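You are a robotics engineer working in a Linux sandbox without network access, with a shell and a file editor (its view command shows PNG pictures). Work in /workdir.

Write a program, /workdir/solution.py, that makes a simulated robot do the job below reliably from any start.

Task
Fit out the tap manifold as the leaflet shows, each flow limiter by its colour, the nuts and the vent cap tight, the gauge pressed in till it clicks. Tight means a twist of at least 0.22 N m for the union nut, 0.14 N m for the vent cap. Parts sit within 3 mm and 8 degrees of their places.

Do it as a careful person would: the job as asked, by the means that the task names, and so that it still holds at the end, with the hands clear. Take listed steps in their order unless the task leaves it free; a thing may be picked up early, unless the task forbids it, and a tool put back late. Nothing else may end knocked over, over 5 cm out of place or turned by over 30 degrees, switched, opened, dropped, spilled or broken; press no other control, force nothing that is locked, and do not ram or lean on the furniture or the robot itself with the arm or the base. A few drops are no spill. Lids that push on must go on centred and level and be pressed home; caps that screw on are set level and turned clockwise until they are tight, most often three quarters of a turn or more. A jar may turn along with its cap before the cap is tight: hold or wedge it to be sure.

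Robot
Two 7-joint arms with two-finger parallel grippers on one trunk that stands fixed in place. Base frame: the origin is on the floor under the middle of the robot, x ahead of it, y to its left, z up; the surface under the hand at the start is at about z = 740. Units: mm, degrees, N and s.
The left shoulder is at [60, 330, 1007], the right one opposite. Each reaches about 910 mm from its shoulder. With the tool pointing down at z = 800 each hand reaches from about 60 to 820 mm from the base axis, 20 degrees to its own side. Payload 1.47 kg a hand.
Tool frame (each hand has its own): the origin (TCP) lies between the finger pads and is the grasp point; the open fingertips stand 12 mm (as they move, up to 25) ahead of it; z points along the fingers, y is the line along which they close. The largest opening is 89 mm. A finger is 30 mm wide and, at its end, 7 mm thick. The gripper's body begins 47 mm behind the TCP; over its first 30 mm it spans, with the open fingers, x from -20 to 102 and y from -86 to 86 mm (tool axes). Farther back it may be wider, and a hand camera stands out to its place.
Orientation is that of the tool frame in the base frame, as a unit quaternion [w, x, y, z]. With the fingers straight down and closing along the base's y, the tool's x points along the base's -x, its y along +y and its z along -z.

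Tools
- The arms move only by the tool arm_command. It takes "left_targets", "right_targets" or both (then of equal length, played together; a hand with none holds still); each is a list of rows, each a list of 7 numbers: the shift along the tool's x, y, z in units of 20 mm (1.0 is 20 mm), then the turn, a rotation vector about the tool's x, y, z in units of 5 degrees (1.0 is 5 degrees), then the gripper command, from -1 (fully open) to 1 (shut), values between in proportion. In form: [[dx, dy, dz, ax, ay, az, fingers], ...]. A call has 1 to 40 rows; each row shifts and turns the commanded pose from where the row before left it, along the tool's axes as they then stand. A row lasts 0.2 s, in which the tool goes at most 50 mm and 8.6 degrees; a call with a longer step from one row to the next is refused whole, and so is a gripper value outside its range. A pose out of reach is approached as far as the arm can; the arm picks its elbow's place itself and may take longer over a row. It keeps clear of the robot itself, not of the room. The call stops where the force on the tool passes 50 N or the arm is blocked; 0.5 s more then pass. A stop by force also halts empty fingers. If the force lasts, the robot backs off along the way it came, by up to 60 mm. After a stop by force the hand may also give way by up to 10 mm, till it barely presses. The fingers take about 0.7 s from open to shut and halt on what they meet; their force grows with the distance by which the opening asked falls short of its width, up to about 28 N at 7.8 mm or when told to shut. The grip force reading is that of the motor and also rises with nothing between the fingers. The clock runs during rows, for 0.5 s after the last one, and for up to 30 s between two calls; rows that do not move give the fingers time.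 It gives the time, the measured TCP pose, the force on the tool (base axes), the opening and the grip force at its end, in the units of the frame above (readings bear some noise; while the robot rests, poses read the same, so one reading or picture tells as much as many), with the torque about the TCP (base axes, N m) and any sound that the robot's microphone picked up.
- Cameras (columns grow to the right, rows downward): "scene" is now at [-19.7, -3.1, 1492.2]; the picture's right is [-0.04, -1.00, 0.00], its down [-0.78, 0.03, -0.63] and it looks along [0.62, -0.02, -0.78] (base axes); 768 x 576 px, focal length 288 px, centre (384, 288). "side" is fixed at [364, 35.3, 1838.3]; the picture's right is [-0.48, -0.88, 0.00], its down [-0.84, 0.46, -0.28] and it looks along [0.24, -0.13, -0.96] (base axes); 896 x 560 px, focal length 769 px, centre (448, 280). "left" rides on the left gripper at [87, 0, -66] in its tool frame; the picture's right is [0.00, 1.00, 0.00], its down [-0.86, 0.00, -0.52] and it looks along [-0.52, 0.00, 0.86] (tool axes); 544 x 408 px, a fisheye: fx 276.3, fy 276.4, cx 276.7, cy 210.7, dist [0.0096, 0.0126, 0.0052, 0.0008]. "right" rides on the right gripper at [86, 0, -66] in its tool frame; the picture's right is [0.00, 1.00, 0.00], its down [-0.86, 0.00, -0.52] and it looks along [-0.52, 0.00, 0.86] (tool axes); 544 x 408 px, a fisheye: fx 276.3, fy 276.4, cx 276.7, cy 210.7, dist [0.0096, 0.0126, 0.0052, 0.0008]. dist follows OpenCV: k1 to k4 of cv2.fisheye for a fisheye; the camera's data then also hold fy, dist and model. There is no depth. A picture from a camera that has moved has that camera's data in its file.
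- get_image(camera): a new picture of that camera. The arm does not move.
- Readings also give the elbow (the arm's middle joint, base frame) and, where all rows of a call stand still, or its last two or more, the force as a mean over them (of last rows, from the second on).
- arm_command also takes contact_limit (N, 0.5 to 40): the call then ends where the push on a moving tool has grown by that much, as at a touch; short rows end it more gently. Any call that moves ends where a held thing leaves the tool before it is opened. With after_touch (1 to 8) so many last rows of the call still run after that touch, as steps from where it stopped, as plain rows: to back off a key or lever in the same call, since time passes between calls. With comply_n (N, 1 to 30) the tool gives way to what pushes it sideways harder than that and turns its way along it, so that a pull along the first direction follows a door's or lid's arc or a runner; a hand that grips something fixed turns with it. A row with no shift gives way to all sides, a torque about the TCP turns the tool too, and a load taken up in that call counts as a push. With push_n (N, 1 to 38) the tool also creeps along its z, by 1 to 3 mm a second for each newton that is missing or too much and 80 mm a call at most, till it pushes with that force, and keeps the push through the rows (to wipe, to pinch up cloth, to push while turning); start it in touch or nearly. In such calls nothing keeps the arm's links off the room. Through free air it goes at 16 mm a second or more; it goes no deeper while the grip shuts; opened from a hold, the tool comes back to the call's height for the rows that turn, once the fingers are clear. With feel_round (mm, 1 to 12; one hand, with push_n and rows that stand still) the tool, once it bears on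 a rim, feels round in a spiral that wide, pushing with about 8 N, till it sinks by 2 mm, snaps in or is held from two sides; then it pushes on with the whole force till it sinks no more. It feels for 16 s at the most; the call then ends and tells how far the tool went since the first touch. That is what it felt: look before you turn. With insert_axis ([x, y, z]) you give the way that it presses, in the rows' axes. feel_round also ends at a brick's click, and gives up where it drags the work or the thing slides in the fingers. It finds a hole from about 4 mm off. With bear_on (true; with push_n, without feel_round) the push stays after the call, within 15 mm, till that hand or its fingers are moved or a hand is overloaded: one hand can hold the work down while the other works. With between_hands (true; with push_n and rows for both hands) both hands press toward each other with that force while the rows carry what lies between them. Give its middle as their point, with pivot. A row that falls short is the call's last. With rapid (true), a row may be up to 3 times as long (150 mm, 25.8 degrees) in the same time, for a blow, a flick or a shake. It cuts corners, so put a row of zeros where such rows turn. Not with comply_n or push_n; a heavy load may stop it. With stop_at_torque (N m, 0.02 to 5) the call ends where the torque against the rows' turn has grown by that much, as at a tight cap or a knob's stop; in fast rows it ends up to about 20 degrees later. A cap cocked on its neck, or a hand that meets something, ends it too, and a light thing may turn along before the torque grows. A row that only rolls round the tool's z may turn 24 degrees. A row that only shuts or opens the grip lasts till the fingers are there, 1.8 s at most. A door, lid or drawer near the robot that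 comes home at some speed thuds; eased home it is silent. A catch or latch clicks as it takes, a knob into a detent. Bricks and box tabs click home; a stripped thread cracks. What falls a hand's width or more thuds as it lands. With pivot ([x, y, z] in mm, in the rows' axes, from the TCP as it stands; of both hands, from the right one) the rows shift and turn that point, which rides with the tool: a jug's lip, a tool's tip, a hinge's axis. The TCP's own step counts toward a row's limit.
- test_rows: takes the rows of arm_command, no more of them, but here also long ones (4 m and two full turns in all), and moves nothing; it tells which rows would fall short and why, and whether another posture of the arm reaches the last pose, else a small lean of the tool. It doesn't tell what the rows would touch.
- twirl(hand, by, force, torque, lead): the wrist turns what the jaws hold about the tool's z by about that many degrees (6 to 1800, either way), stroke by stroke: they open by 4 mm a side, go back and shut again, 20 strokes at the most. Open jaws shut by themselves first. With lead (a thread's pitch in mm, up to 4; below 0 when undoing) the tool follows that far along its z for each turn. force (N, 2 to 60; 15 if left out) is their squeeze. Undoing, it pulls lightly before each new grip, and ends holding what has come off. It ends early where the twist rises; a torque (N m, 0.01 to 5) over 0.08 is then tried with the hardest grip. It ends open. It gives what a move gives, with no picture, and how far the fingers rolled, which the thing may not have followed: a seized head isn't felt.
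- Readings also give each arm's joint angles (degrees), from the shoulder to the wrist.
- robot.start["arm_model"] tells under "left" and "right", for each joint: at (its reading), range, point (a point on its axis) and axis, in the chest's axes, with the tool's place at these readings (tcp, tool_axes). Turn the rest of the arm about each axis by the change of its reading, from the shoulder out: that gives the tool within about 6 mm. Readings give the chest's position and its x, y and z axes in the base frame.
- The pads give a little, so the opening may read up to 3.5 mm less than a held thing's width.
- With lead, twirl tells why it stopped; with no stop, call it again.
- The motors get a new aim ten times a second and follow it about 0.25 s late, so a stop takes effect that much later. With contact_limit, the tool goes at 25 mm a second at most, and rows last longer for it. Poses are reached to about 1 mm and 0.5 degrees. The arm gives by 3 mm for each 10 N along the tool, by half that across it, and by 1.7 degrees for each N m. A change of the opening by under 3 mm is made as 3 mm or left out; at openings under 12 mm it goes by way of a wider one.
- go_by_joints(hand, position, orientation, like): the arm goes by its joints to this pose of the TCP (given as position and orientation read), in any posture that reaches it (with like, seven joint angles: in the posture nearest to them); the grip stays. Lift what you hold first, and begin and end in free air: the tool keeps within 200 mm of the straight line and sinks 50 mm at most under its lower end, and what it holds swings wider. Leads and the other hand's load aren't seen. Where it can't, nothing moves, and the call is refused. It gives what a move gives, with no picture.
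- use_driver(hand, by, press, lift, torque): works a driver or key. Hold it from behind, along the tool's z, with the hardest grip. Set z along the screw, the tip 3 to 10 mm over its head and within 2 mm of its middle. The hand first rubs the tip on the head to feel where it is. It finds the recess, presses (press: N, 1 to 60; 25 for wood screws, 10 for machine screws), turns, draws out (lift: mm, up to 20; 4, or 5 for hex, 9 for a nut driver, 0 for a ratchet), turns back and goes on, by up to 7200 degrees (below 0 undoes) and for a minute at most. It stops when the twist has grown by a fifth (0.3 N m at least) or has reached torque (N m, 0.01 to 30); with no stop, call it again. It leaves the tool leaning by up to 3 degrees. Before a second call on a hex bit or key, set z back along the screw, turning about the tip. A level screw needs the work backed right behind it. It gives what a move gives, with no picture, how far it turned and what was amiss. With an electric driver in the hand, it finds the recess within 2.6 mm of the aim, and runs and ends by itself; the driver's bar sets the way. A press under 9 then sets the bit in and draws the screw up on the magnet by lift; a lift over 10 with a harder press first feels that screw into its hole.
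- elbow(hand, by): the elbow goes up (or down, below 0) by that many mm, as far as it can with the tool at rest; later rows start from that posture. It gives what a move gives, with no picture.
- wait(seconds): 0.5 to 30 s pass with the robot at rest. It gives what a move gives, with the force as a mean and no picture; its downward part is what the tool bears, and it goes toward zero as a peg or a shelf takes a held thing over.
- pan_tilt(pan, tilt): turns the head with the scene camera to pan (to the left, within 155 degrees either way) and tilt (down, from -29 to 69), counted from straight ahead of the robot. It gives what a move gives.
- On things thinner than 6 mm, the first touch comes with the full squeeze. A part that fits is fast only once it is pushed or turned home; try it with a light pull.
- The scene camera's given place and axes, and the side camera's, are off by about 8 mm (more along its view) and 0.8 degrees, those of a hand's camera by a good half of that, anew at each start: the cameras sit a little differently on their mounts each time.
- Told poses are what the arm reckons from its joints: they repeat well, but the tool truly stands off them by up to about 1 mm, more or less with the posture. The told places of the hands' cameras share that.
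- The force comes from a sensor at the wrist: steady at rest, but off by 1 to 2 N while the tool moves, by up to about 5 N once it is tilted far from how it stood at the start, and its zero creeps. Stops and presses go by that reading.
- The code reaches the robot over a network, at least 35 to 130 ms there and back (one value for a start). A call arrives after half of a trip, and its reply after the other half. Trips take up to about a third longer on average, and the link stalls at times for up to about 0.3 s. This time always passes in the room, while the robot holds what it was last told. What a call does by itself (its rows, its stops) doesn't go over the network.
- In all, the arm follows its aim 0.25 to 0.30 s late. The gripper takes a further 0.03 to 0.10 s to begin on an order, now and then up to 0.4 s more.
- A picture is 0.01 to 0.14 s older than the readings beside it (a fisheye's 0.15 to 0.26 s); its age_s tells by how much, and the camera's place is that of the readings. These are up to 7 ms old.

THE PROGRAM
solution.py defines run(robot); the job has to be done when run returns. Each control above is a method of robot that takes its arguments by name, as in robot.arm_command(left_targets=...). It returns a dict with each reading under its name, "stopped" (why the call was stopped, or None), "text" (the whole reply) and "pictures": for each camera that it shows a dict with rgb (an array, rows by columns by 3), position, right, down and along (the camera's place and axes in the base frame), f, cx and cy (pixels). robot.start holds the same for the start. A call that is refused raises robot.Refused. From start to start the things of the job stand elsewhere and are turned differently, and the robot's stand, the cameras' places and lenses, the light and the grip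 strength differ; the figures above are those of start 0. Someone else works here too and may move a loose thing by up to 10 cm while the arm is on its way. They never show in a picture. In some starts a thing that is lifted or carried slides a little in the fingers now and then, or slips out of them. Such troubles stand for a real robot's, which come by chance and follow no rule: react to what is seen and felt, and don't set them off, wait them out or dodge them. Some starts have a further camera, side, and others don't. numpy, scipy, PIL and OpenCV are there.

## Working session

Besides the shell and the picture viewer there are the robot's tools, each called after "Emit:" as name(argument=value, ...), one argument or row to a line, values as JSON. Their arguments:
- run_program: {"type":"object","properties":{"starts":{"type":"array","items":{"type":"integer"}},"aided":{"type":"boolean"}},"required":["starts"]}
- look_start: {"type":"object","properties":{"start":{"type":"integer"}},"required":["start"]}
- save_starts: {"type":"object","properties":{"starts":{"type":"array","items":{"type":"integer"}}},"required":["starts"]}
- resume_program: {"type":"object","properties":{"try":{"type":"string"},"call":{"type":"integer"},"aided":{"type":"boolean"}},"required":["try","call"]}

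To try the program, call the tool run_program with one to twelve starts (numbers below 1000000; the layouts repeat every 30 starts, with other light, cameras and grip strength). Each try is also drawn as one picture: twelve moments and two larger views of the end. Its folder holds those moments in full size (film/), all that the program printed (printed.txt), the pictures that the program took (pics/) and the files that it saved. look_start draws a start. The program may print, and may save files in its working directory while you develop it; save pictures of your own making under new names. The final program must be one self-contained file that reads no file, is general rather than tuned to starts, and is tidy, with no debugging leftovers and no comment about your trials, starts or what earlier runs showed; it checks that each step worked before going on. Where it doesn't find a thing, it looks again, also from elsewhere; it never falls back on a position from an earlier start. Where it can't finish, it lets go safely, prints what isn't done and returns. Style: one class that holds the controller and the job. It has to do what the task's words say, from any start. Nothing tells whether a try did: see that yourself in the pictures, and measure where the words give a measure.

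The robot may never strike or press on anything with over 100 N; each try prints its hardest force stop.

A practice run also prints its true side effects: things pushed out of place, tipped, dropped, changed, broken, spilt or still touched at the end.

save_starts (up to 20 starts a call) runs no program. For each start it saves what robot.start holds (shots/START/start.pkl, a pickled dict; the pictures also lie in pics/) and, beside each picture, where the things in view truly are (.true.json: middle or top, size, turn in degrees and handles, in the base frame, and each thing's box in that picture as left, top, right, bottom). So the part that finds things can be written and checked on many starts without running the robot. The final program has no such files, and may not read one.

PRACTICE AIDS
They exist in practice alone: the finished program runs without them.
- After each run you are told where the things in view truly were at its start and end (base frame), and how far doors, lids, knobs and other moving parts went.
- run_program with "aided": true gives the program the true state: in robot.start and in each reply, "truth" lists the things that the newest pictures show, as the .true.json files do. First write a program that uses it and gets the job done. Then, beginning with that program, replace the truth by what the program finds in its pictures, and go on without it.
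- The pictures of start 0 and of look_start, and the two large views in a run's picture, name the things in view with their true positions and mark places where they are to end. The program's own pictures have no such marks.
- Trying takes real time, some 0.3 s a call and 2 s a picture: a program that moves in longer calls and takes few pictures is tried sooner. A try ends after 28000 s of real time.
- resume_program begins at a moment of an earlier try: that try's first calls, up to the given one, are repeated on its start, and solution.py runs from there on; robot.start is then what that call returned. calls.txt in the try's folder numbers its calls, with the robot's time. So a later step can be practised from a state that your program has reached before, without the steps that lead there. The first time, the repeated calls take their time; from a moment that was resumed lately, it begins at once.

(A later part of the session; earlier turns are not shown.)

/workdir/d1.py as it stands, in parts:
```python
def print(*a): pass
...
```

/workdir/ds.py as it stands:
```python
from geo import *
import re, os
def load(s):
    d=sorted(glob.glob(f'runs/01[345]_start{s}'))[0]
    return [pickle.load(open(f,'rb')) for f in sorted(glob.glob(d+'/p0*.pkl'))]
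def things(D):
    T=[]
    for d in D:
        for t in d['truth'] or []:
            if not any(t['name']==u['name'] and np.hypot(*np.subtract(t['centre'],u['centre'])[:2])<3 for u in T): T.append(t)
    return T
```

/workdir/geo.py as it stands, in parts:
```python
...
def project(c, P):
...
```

Emit:
run_program(
  starts=[50,51,52,53,54,55,56,57,58,59],
  aided=true,
)

```text
start 50: the program ran to its end; ended at 54 s after 48 calls; force stops 0; side effects: none; picture: runs/015_start50/film.png
truly, at the start (base frame, mm): mesh strainer middle [820.0, 247.0, 750.0], turned -82.0 degrees; green flow limiter middle [485.0, -81.0, 748.0], turned 171.0 degrees; hose tail middle [532.0, 82.0, 760.0], turned 150.0 degrees; mesh strainer middle [473.0, 346.0, 750.0], turned -147.0 degrees; orange flow limiter middle [408.0, -276.0, 748.0], turned 34.0 degrees; hose tail middle [535.0, 271.0, 760.0], turned 67.0 degrees; mesh strainer middle [566.0, -45.0, 750.0], turned 43.0 degrees; blue flow limiter middle [384.0, -50.0, 748.0], turned 39.0 degrees; hose tail middle [564.0, 218.0, 760.0], turned -47.0 degrees; mesh strainer middle [791.0, 200.0, 750.0], turned -140.0 degrees; green flow limiter middle [496.0, -269.0, 748.0], turned 63.0 degrees; hose tail middle [589.0, 123.0, 760.0], turned -113.0 degrees; union nut middle [598.0, 11.0, 752.0], turned 27.0 degrees; union nut middle [529.0, 9.0, 752.0], turned 143.0 degrees; union nut middle [534.0, -123.0, 752.0], turned -121.0 degrees; union nut middle [585.0, -207.0, 752.0], turned 101.0 degrees
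truly, at the end (base frame, mm): mesh strainer middle [820.0, 247.0, 750.0], turned -82.0 degrees; green flow limiter middle [485.0, -81.0, 748.0], turned 171.0 degrees; hose tail middle [532.0, 82.0, 760.0], turned 150.0 degrees; mesh strainer middle [473.0, 346.0, 750.0], turned -147.0 degrees; orange flow limiter middle [408.0, -276.0, 748.0], turned 34.0 degrees; hose tail middle [535.0, 271.0, 760.0], turned 67.0 degrees; mesh strainer middle [566.0, -45.0, 750.0], turned 43.0 degrees; blue flow limiter middle [384.0, -50.0, 748.0], turned 39.0 degrees; hose tail middle [564.0, 218.0, 760.0], turned -47.0 degrees; mesh strainer middle [791.0, 200.0, 750.0], turned -140.0 degrees; green flow limiter middle [496.0, -269.0, 748.0], turned 63.0 degrees; hose tail middle [589.0, 123.0, 760.0], turned -113.0 degrees; union nut middle [598.0, 11.0, 752.0], turned 27.0 degrees; union nut middle [529.0, 9.0, 752.0], turned 143.0 degrees; union nut middle [534.0, -123.0, 752.0], turned -121.0 degrees; union nut middle [585.0, -207.0, 752.0], turned 101.0 degrees

start 51: the program ran to its end; ended at 59 s after 48 calls; force stops 0; side effects: none; picture: runs/015_start51/film.png
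truly, at the start (base frame, mm): mesh strainer middle [589.0, 343.0, 750.0], turned -153.0 degrees; green flow limiter middle [530.0, -142.0, 748.0], turned 21.0 degrees; hose tail middle [643.0, 217.0, 760.0], turned -171.0 degrees; mesh strainer middle [543.0, 300.0, 750.0], turned -107.0 degrees; orange flow limiter middle [684.0, -400.0, 748.0], turned -14.0 degrees; hose tail middle [485.0, 45.0, 760.0], turned 80.0 degrees; mesh strainer middle [797.0, 95.0, 750.0], turned 20.0 degrees; blue flow limiter middle [625.0, -216.0, 748.0], turned -174.0 degrees; hose tail middle [604.0, 58.0, 760.0], turned -63.0 degrees; mesh strainer middle [485.0, -10.0, 750.0], turned 30.0 degrees; green flow limiter middle [599.0, -395.0, 748.0], turned 76.0 degrees; hose tail middle [537.0, -187.0, 760.0], turned -108.0 degrees; union nut middle [597.0, -45.0, 752.0], turned 172.0 degrees; union nut middle [589.0, -154.0, 752.0], turned -27.0 degrees; union nut middle [605.0, -294.0, 752.0], turned -83.0 degrees; union nut middle [520.0, -401.0, 752.0], turned 89.0 degrees
truly, at the end (base frame, mm): mesh strainer middle [589.0, 343.0, 750.0], turned -153.0 degrees; green flow limiter middle [530.0, -142.0, 748.0], turned 21.0 degrees; hose tail middle [643.0, 217.0, 760.0], turned -171.0 degrees; mesh strainer middle [543.0, 300.0, 750.0], turned -107.0 degrees; orange flow limiter middle [684.0, -400.0, 748.0], turned -14.0 degrees; hose tail middle [485.0, 45.0, 760.0], turned 80.0 degrees; mesh strainer middle [797.0, 95.0, 750.0], turned 20.0 degrees; blue flow limiter middle [625.0, -216.0, 748.0], turned -174.0 degrees; hose tail middle [604.0, 58.0, 760.0], turned -63.0 degrees; mesh strainer middle [485.0, -10.0, 750.0], turned 30.0 degrees; green flow limiter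 middle [599.0, -395.0, 748.0], turned 76.0 degrees; hose tail middle [537.0, -187.0, 760.0], turned -108.0 degrees; union nut middle [597.0, -45.0, 752.0], turned 172.0 degrees; union nut middle [589.0, -154.0, 752.0], turned -27.0 degrees; union nut middle [605.0, -294.0, 752.0], turned -83.0 degrees; union nut middle [520.0, -401.0, 752.0], turned 89.0 degrees

start 52: the program ran to its end; ended at 55 s after 48 calls; force stops 0; side effects: none; picture: runs/015_start52/film.png
truly, at the start (base frame, mm): mesh strainer middle [565.0, 284.0, 750.0], turned 102.0 degrees; green flow limiter middle [538.0, -26.0, 748.0], turned -59.0 degrees; hose tail middle [554.0, 130.0, 760.0], turned -158.0 degrees; mesh strainer middle [464.0, -55.0, 750.0], turned -78.0 degrees; orange flow limiter middle [460.0, -284.0, 748.0], turned 8.0 degrees; hose tail middle [474.0, -7.0, 760.0], turned -124.0 degrees; mesh strainer middle [539.0, 248.0, 750.0], turned -177.0 degrees; blue flow limiter middle [485.0, -198.0, 748.0], turned -116.0 degrees; hose tail middle [435.0, -238.0, 760.0], turned -30.0 degrees; mesh strainer middle [596.0, 84.0, 750.0], turned -63.0 degrees; green flow limiter middle [507.0, -367.0, 748.0], turned 134.0 degrees; hose tail middle [484.0, -97.0, 760.0], turned 6.0 degrees; union nut middle [557.0, -115.0, 752.0], turned 168.0 degrees; union nut middle [573.0, -221.0, 752.0], turned -25.0 degrees; union nut middle [573.0, -282.0, 752.0], turned -91.0 degrees; union nut middle [722.0, -451.0, 752.0], turned -129.0 degrees
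truly, at the end (base frame, mm): mesh strainer middle [565.0, 284.0, 750.0], turned 102.0 degrees; green flow limiter middle [538.0, -26.0, 748.0], turned -59.0 degrees; hose tail middle [554.0, 130.0, 760.0], turned -158.0 degrees; mesh strainer middle [464.0, -55.0, 750.0], turned -78.0 degrees; orange flow limiter middle [460.0, -284.0, 748.0], turned 8.0 degrees; hose tail middle [474.0, -7.0, 760.0], turned -124.0 degrees; mesh strainer middle [539.0, 248.0, 750.0], turned -177.0 degrees; blue flow limiter middle [485.0, -198.0, 748.0], turned -116.0 degrees; hose tail middle [435.0, -238.0, 760.0], turned -30.0 degrees; mesh strainer middle [596.0, 84.0, 750.0], turned -63.0 degrees; green flow limiter middle [507.0, -367.0, 748.0], turned 134.0 degrees; hose tail middle [484.0, -97.0, 760.0], turned 6.0 degrees; union nut middle [557.0, -115.0, 752.0], turned 168.0 degrees; union nut middle [573.0, -221.0, 752.0], turned -25.0 degrees; union nut middle [573.0, -282.0, 752.0], turned -91.0 degrees; union nut middle [722.0, -451.0, 752.0], turned -129.0 degrees

start 53: the program ran to its end; ended at 54 s after 48 calls; force stops 0; side effects: none; picture: runs/015_start53/film.png
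truly, at the start (base frame, mm): mesh strainer middle [467.0, -122.0, 750.0], turned -175.0 degrees; green flow limiter middle [408.0, -131.0, 748.0], turned 52.0 degrees; hose tail middle [598.0, 58.0, 760.0], turned -3.0 degrees; mesh strainer middle [608.0, -38.0, 750.0], turned -33.0 degrees; orange flow limiter middle [651.0, -454.0, 748.0], turned 146.0 degrees; hose tail middle [424.0, 92.0, 760.0], turned -20.0 degrees; mesh strainer middle [406.0, 287.0, 750.0], turned -105.0 degrees; blue flow limiter middle [455.0, -203.0, 748.0], turned -83.0 degrees; hose tail middle [554.0, 324.0, 760.0], turned -11.0 degrees; mesh strainer middle [546.0, -73.0, 750.0], turned 119.0 degrees; green flow limiter middle [396.0, -238.0, 748.0], turned 5.0 degrees; hose tail middle [415.0, 183.0, 760.0], turned 23.0 degrees; union nut middle [552.0, -134.0, 752.0], turned 61.0 degrees; union nut middle [575.0, -249.0, 752.0], turned -96.0 degrees; union nut middle [592.0, -330.0, 752.0], turned -7.0 degrees; union nut middle [746.0, -383.0, 752.0], turned 53.0 degrees
truly, at the end (base frame, mm): mesh strainer middle [467.0, -122.0, 750.0], turned -175.0 degrees; green flow limiter middle [408.0, -131.0, 748.0], turned 52.0 degrees; hose tail middle [598.0, 58.0, 760.0], turned -3.0 degrees; mesh strainer middle [608.0, -38.0, 750.0], turned -33.0 degrees; orange flow limiter middle [651.0, -454.0, 748.0], turned 146.0 degrees; hose tail middle [424.0, 92.0, 760.0], turned -20.0 degrees; mesh strainer middle [406.0, 287.0, 750.0], turned -105.0 degrees; blue flow limiter middle [455.0, -203.0, 748.0], turned -83.0 degrees; hose tail middle [554.0, 324.0, 760.0], turned -11.0 degrees; mesh strainer middle [546.0, -73.0, 750.0], turned 119.0 degrees; green flow limiter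 middle [396.0, -238.0, 748.0], turned 5.0 degrees; hose tail middle [415.0, 183.0, 760.0], turned 23.0 degrees; union nut middle [552.0, -134.0, 752.0], turned 61.0 degrees; union nut middle [575.0, -249.0, 752.0], turned -96.0 degrees; union nut middle [592.0, -330.0, 752.0], turned -7.0 degrees; union nut middle [746.0, -383.0, 752.0], turned 53.0 degrees

start 54: the program ran to its end; ended at 59 s after 48 calls; force stops 0; side effects: none; picture: runs/015_start54/film.png
truly, at the start (base frame, mm): mesh strainer middle [486.0, 263.0, 750.0], turned -109.0 degrees; green flow limiter middle [580.0, -207.0, 748.0], turned 138.0 degrees; hose tail middle [768.0, -13.0, 760.0], turned 55.0 degrees; mesh strainer middle [496.0, -37.0, 750.0], turned -170.0 degrees; orange flow limiter middle [486.0, -319.0, 748.0], turned 165.0 degrees; hose tail middle [622.0, 133.0, 760.0], turned 28.0 degrees; mesh strainer middle [774.0, 190.0, 750.0], turned -142.0 degrees; blue flow limiter middle [497.0, -85.0, 748.0], turned 131.0 degrees; hose tail middle [566.0, 124.0, 760.0], turned 71.0 degrees; mesh strainer middle [492.0, 134.0, 750.0], turned -60.0 degrees; green flow limiter middle [424.0, -150.0, 748.0], turned -78.0 degrees; hose tail middle [753.0, -98.0, 760.0], turned -179.0 degrees; union nut middle [557.0, 35.0, 752.0], turned 125.0 degrees; union nut middle [558.0, -133.0, 752.0], turned -97.0 degrees; union nut middle [588.0, -256.0, 752.0], turned -82.0 degrees; union nut middle [632.0, -318.0, 752.0], turned 65.0 degrees
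truly, at the end (base frame, mm): mesh strainer middle [486.0, 263.0, 750.0], turned -109.0 degrees; green flow limiter middle [580.0, -207.0, 748.0], turned 138.0 degrees; hose tail middle [768.0, -13.0, 760.0], turned 55.0 degrees; mesh strainer middle [496.0, -37.0, 750.0], turned -170.0 degrees; orange flow limiter middle [486.0, -319.0, 748.0], turned 165.0 degrees; hose tail middle [622.0, 133.0, 760.0], turned 28.0 degrees; mesh strainer middle [774.0, 190.0, 750.0], turned -142.0 degrees; blue flow limiter middle [497.0, -85.0, 748.0], turned 131.0 degrees; hose tail middle [566.0, 124.0, 760.0], turned 71.0 degrees; mesh strainer middle [492.0, 134.0, 750.0], turned -60.0 degrees; green flow limiter middle [424.0, -150.0, 748.0], turned -78.0 degrees; hose tail middle [753.0, -98.0, 760.0], turned -179.0 degrees; union nut middle [557.0, 35.0, 752.0], turned 125.0 degrees; union nut middle [558.0, -133.0, 752.0], turned -97.0 degrees; union nut middle [588.0, -256.0, 752.0], turned -82.0 degrees; union nut middle [632.0, -318.0, 752.0], turned 65.0 degrees

start 55: the program ran to its end; ended at 54 s after 48 calls; force stops 0; side effects: none; picture: runs/015_start55/film.png
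truly, at the start (base frame, mm): mesh strainer middle [488.0, 94.0, 750.0], turned -67.0 degrees; green flow limiter middle [559.0, -119.0, 748.0], turned 163.0 degrees; hose tail middle [596.0, 121.0, 760.0], turned 25.0 degrees; mesh strainer middle [543.0, 108.0, 750.0], turned -163.0 degrees; orange flow limiter middle [519.0, -276.0, 748.0], turned 156.0 degrees; hose tail middle [429.0, 61.0, 760.0], turned -142.0 degrees; mesh strainer middle [462.0, 200.0, 750.0], turned -54.0 degrees; blue flow limiter middle [559.0, -180.0, 748.0], turned -57.0 degrees; hose tail middle [769.0, -40.0, 760.0], turned 106.0 degrees; mesh strainer middle [569.0, 57.0, 750.0], turned 35.0 degrees; green flow limiter middle [546.0, -312.0, 748.0], turned -10.0 degrees; hose tail middle [522.0, 289.0, 760.0], turned 111.0 degrees; union nut middle [531.0, -55.0, 752.0], turned -25.0 degrees; union nut middle [510.0, -159.0, 752.0], turned -177.0 degrees; union nut middle [671.0, -279.0, 752.0], turned -7.0 degrees; union nut middle [596.0, -352.0, 752.0], turned -122.0 degrees
truly, at the end (base frame, mm): mesh strainer middle [488.0, 94.0, 750.0], turned -67.0 degrees; green flow limiter middle [559.0, -119.0, 748.0], turned 163.0 degrees; hose tail middle [596.0, 121.0, 760.0], turned 25.0 degrees; mesh strainer middle [543.0, 108.0, 750.0], turned -163.0 degrees; orange flow limiter middle [519.0, -276.0, 748.0], turned 156.0 degrees; hose tail middle [429.0, 61.0, 760.0], turned -142.0 degrees; mesh strainer middle [462.0, 200.0, 750.0], turned -54.0 degrees; blue flow limiter middle [559.0, -180.0, 748.0], turned -57.0 degrees; hose tail middle [769.0, -40.0, 760.0], turned 106.0 degrees; mesh strainer middle [569.0, 57.0, 750.0], turned 35.0 degrees; green flow limiter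 middle [546.0, -312.0, 748.0], turned -10.0 degrees; hose tail middle [522.0, 289.0, 760.0], turned 111.0 degrees; union nut middle [531.0, -55.0, 752.0], turned -25.0 degrees; union nut middle [510.0, -159.0, 752.0], turned -177.0 degrees; union nut middle [671.0, -279.0, 752.0], turned -7.0 degrees; union nut middle [596.0, -352.0, 752.0], turned -122.0 degrees

start 56: the program ran to its end; ended at 52 s after 48 calls; force stops 0; side effects: none; picture: runs/015_start56/film.png
truly, at the start (base frame, mm): mesh strainer middle [615.0, 136.0, 750.0], turned 74.0 degrees; green flow limiter middle [530.0, -158.0, 748.0], turned -49.0 degrees; hose tail middle [578.0, 7.0, 760.0], turned -174.0 degrees; mesh strainer middle [446.0, 169.0, 750.0], turned -156.0 degrees; orange flow limiter middle [407.0, -238.0, 748.0], turned 55.0 degrees; hose tail middle [463.0, -90.0, 760.0], turned -166.0 degrees; mesh strainer middle [852.0, 63.0, 750.0], turned -169.0 degrees; blue flow limiter middle [555.0, -229.0, 748.0], turned -48.0 degrees; hose tail middle [463.0, -14.0, 760.0], turned 60.0 degrees; mesh strainer middle [579.0, 267.0, 750.0], turned 44.0 degrees; green flow limiter middle [566.0, -363.0, 748.0], turned 48.0 degrees; hose tail middle [514.0, -53.0, 760.0], turned 21.0 degrees; union nut middle [600.0, -101.0, 752.0], turned -73.0 degrees; union nut middle [614.0, -207.0, 752.0], turned -88.0 degrees; union nut middle [496.0, -239.0, 752.0], turned 74.0 degrees; union nut middle [715.0, -464.0, 752.0], turned 180.0 degrees
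truly, at the end (base frame, mm): mesh strainer middle [615.0, 136.0, 750.0], turned 74.0 degrees; green flow limiter middle [530.0, -158.0, 748.0], turned -49.0 degrees; hose tail middle [578.0, 7.0, 760.0], turned -174.0 degrees; mesh strainer middle [446.0, 169.0, 750.0], turned -156.0 degrees; orange flow limiter middle [407.0, -238.0, 748.0], turned 55.0 degrees; hose tail middle [463.0, -90.0, 760.0], turned -166.0 degrees; mesh strainer middle [852.0, 63.0, 750.0], turned -169.0 degrees; blue flow limiter middle [555.0, -229.0, 748.0], turned -48.0 degrees; hose tail middle [463.0, -14.0, 760.0], turned 60.0 degrees; mesh strainer middle [579.0, 267.0, 750.0], turned 44.0 degrees; green flow limiter middle [566.0, -363.0, 748.0], turned 48.0 degrees; hose tail middle [514.0, -53.0, 760.0], turned 21.0 degrees; union nut middle [600.0, -101.0, 752.0], turned -73.0 degrees; union nut middle [614.0, -207.0, 752.0], turned -88.0 degrees; union nut middle [496.0, -239.0, 752.0], turned 74.0 degrees; union nut middle [715.0, -464.0, 752.0], turned 180.0 degrees

start 57: the program ran to its end; ended at 55 s after 48 calls; force stops 0; side effects: none; picture: runs/015_start57/film.png
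truly, at the start (base frame, mm): mesh strainer middle [501.0, 221.0, 750.0], turned -144.0 degrees; green flow limiter middle [576.0, 29.0, 748.0], turned -41.0 degrees; hose tail middle [762.0, 266.0, 760.0], turned -23.0 degrees; mesh strainer middle [504.0, 378.0, 750.0], turned 164.0 degrees; orange flow limiter middle [667.0, -309.0, 748.0], turned -106.0 degrees; hose tail middle [606.0, 177.0, 760.0], turned 23.0 degrees; mesh strainer middle [351.0, 280.0, 750.0], turned -28.0 degrees; blue flow limiter middle [513.0, -55.0, 748.0], turned 92.0 degrees; hose tail middle [439.0, 57.0, 760.0], turned 90.0 degrees; mesh strainer middle [523.0, 6.0, 750.0], turned 13.0 degrees; green flow limiter middle [512.0, -185.0, 748.0], turned -140.0 degrees; hose tail middle [785.0, -47.0, 760.0], turned -149.0 degrees; union nut middle [575.0, 123.0, 752.0], turned 43.0 degrees; union nut middle [461.0, 4.0, 752.0], turned -54.0 degrees; union nut middle [684.0, -213.0, 752.0], turned -2.0 degrees; union nut middle [597.0, -171.0, 752.0], turned 152.0 degrees
truly, at the end (base frame, mm): mesh strainer middle [501.0, 221.0, 750.0], turned -144.0 degrees; green flow limiter middle [576.0, 29.0, 748.0], turned -41.0 degrees; hose tail middle [762.0, 266.0, 760.0], turned -23.0 degrees; mesh strainer middle [504.0, 378.0, 750.0], turned 164.0 degrees; orange flow limiter middle [667.0, -309.0, 748.0], turned -106.0 degrees; hose tail middle [606.0, 177.0, 760.0], turned 23.0 degrees; mesh strainer middle [351.0, 280.0, 750.0], turned -28.0 degrees; blue flow limiter middle [513.0, -55.0, 748.0], turned 92.0 degrees; hose tail middle [439.0, 57.0, 760.0], turned 90.0 degrees; mesh strainer middle [523.0, 6.0, 750.0], turned 13.0 degrees; green flow limiter middle [512.0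, -185.0, 748.0], turned -140.0 degrees; hose tail middle [785.0, -47.0, 760.0], turned -149.0 degrees; union nut middle [575.0, 123.0, 752.0], turned 43.0 degrees; union nut middle [461.0, 4.0, 752.0], turned -54.0 degrees; union nut middle [684.0, -213.0, 752.0], turned -2.0 degrees; union nut middle [597.0, -171.0, 752.0], turned 152.0 degrees

start 58: the program ran to its end; ended at 53 s after 48 calls; force stops 0; side effects: none; picture: runs/015_start58/film.png
truly, at the start (base frame, mm): mesh strainer middle [548.0, 320.0, 750.0], turned -153.0 degrees; green flow limiter middle [460.0, -53.0, 748.0], turned 111.0 degrees; hose tail middle [636.0, 111.0, 760.0], turned 68.0 degrees; mesh strainer middle [649.0, -20.0, 750.0], turned -151.0 degrees; orange flow limiter middle [610.0, -289.0, 748.0], turned 0.0 degrees; hose tail middle [547.0, 251.0, 760.0], turned -94.0 degrees; mesh strainer middle [606.0, 219.0, 750.0], turned -147.0 degrees; blue flow limiter middle [605.0, -211.0, 748.0], turned -79.0 degrees; hose tail middle [697.0, 368.0, 760.0], turned -81.0 degrees; mesh strainer middle [658.0, 236.0, 750.0], turned -158.0 degrees; green flow limiter middle [634.0, -323.0, 748.0], turned -110.0 degrees; hose tail middle [589.0, -156.0, 760.0], turned 151.0 degrees; union nut middle [625.0, -96.0, 752.0], turned 143.0 degrees; union nut middle [517.0, -56.0, 752.0], turned -130.0 degrees; union nut middle [653.0, -236.0, 752.0], turned -96.0 degrees; union nut middle [609.0, -384.0, 752.0], turned -152.0 degrees
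truly, at the end (base frame, mm): mesh strainer middle [548.0, 320.0, 750.0], turned -153.0 degrees; green flow limiter middle [460.0, -53.0, 748.0], turned 111.0 degrees; hose tail middle [636.0, 111.0, 760.0], turned 68.0 degrees; mesh strainer middle [649.0, -20.0, 750.0], turned -151.0 degrees; orange flow limiter middle [610.0, -289.0, 748.0], turned 0.0 degrees; hose tail middle [547.0, 251.0, 760.0], turned -94.0 degrees; mesh strainer middle [606.0, 219.0, 750.0], turned -147.0 degrees; blue flow limiter middle [605.0, -211.0, 748.0], turned -79.0 degrees; hose tail middle [697.0, 368.0, 760.0], turned -81.0 degrees; mesh strainer middle [658.0, 236.0, 750.0], turned -158.0 degrees; green flow limiter middle [634.0, -323.0, 748.0], turned -110.0 degrees; hose tail middle [589.0, -156.0, 760.0], turned 151.0 degrees; union nut middle [625.0, -96.0, 752.0], turned 143.0 degrees; union nut middle [517.0, -56.0, 752.0], turned -130.0 degrees; union nut middle [653.0, -236.0, 752.0], turned -96.0 degrees; union nut middle [609.0, -384.0, 752.0], turned -152.0 degrees

start 59: the program ran to its end; ended at 53 s after 48 calls; force stops 0; side effects: none; picture: runs/015_start59/film.png
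truly, at the start (base frame, mm): mesh strainer middle [561.0, 123.0, 750.0], turned 108.0 degrees; green flow limiter middle [574.0, -95.0, 748.0], turned -1.0 degrees; hose tail middle [570.0, 178.0, 760.0], turned -172.0 degrees; mesh strainer middle [604.0, 241.0, 750.0], turned -28.0 degrees; orange flow limiter middle [386.0, -166.0, 748.0], turned 136.0 degrees; hose tail middle [508.0, 218.0, 760.0], turned -71.0 degrees; mesh strainer middle [482.0, 270.0, 750.0], turned -94.0 degrees; blue flow limiter middle [423.0, -119.0, 748.0], turned -124.0 degrees; hose tail middle [514.0, 43.0, 760.0], turned 37.0 degrees; mesh strainer middle [791.0, 54.0, 750.0], turned -81.0 degrees; green flow limiter middle [459.0, -119.0, 748.0], turned -98.0 degrees; hose tail middle [469.0, -31.0, 760.0], turned -13.0 degrees; union nut middle [572.0, 59.0, 752.0], turned -152.0 degrees; union nut middle [587.0, -30.0, 752.0], turned 114.0 degrees; union nut middle [583.0, -178.0, 752.0], turned -73.0 degrees; union nut middle [582.0, -273.0, 752.0], turned -118.0 degrees
truly, at the end (base frame, mm): mesh strainer middle [561.0, 123.0, 750.0], turned 108.0 degrees; green flow limiter middle [574.0, -95.0, 748.0], turned -1.0 degrees; hose tail middle [570.0, 178.0, 760.0], turned -172.0 degrees; mesh strainer middle [604.0, 241.0, 750.0], turned -28.0 degrees; orange flow limiter middle [386.0, -166.0, 748.0], turned 136.0 degrees; hose tail middle [508.0, 218.0, 760.0], turned -71.0 degrees; mesh strainer middle [482.0, 270.0, 750.0], turned -94.0 degrees; blue flow limiter middle [423.0, -119.0, 748.0], turned -124.0 degrees; hose tail middle [514.0, 43.0, 760.0], turned 37.0 degrees; mesh strainer middle [791.0, 54.0, 750.0], turned -81.0 degrees; green flow limiter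 middle [459.0, -119.0, 748.0], turned -98.0 degrees; hose tail middle [469.0, -31.0, 760.0], turned -13.0 degrees; union nut middle [572.0, 59.0, 752.0], turned -152.0 degrees; union nut middle [587.0, -30.0, 752.0], turned 114.0 degrees; union nut middle [583.0, -178.0, 752.0], turned -73.0 degrees; union nut middle [582.0, -273.0, 752.0], turned -118.0 degrees
```

```bash
cd /workdir; cat > s1.py <<'EOF'
from ds import *
import matplotlib; matplotlib.use('Agg'); import matplotlib.pyplot as plt
EOF
python s1.py 2>&1 | tail -1; cat > s1.py <<'EOF'
from ds import *
S={}
refs=[]
for s in range(30,60):
    D=load(s); T=things(D)
    for d in D[:12]:
        c=d['pic']; L=np.log(cv2.GaussianBlur(c['rgb'].astype(np.float32),(0,0),0.8)+6)
        F=np.dstack([L[...,0]-L[...,1],L[...,2]-L[...,1],L.mean(-1)])
        X,Y=np.meshgrid(np.arange(340,800,10.),np.arange(-470,480,10.)); P=np.stack([X,Y,X*0+740],-1).reshape(-1,3)
        def samp(P):
            uv=project(c,P); ok=(uv[:,0]>40)&(uv[:,0]<504)&(uv[:,1]>5)&(uv[:,1]<235)
            uv=uv[ok].round().astype(int); return F[uv[:,1],uv[:,0]]
        v=samp(P); g=v[v[:,0]<-0.15]; ref=np.median(g,0); refs.append([*ref,*(np.median(F[398:406,200:340].reshape(-1,3),0)-ref)])
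        far=np.min([np.hypot(*(P[:,:2]-t['centre'][:2]).T) for t in T],0)>45
        S.setdefault('table',[]).append(samp(P[far&(P[:,0]<560)&(P[:,1]<200)])-ref)
        for t in T:
            n=t['name'].split()[0]
            r,z={'mesh':(6.5,760),'hose':(8,752),'union':(11,765),'vent':(5,758),'pressure':(10,782)}.get(n,(3,754))
            a=np.arange(8)*np.pi/4
            S.setdefault(n,[]).append(samp(np.stack([t['centre'][0]+r*np.cos(a),t['centre'][1]+r*np.sin(a),0*a+z],-1))-ref)
print(np.percentile(refs,[1,10,50,90,99],axis=0).round(2))
im=np.full((900,900,3),255,np.uint8)
col={'table':(0,0,0),'mesh':(128,128,128),'hose':(200,200,0),'union':(0,200,255),'green':(0,180,0),'blue':(255,0,0),'orange':(0,100,255),'vent':(0,0,255),'pressure':(255,0,255)}
for n in list(S)[::-1]:
    v=np.vstack(S[n]); print(n,len(v),np.percentile(v,[1,10,50,90,99],axis=0).T.round(2).tolist())
    for p in v[np.random.default_rng(0).permutation(len(v))[:2500]]: cv2.circle(im,(int(300+250*p[0]),int(380-250*p[1])),1,col[n],-1)
cv2.imwrite('tmp/a.png',im)
EOF
python s1.py
```

```text
ModuleNotFoundError: No module named 'matplotlib'
[[-0.33 -0.22  4.1  -0.03 -0.02 -0.31]
 [-0.31 -0.21  4.29  0.    0.01 -0.18]
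 [-0.26 -0.15  4.5   0.18  0.04  0.12]
 [-0.2  -0.08  4.7   0.26  0.16  0.9 ]
 [-0.19 -0.03  4.83  0.29  0.2   1.06]]
union 2787 [[0.0, 0.24, 0.38, 0.43, 0.51], [-0.67, -0.52, -0.39, -0.17, 0.01], [-2.25, -0.46, 0.32, 0.57, 0.73]]
blue 626 [[-0.58, -0.36, -0.23, -0.05, 0.01], [0.01, 0.18, 0.61, 0.75, 0.95], [-0.86, -0.31, 0.03, 0.22, 0.34]]
orange 368 [[-0.02, 0.19, 0.66, 0.85, 1.08], [-1.14, -0.85, -0.61, -0.09, 0.02], [-0.82, -0.34, 0.06, 0.3, 0.41]]
hose 2998 [[-0.03, 0.04, 0.22, 0.26, 0.29], [-0.07, 0.02, 0.11, 0.15, 0.18], [-0.75, -0.35, 0.26, 0.66, 0.89]]
green 1194 [[-1.03, -0.72, -0.49, -0.13, 0.01], [-0.71, -0.55, -0.38, -0.11, 0.0], [-0.95, -0.44, -0.07, 0.13, 0.28]]
mesh 2944 [[-0.04, 0.01, 0.21, 0.26, 0.38], [-0.41, 0.0, 0.09, 0.15, 0.18], [-1.03, -0.57, 0.01, 0.56, 0.82]]
table 46385 [[-0.06, -0.04, -0.01, 0.03, 0.06], [-0.03, -0.01, -0.0, 0.01, 0.03], [-0.26, -0.07, 0.02, 0.1, 0.17]]
```

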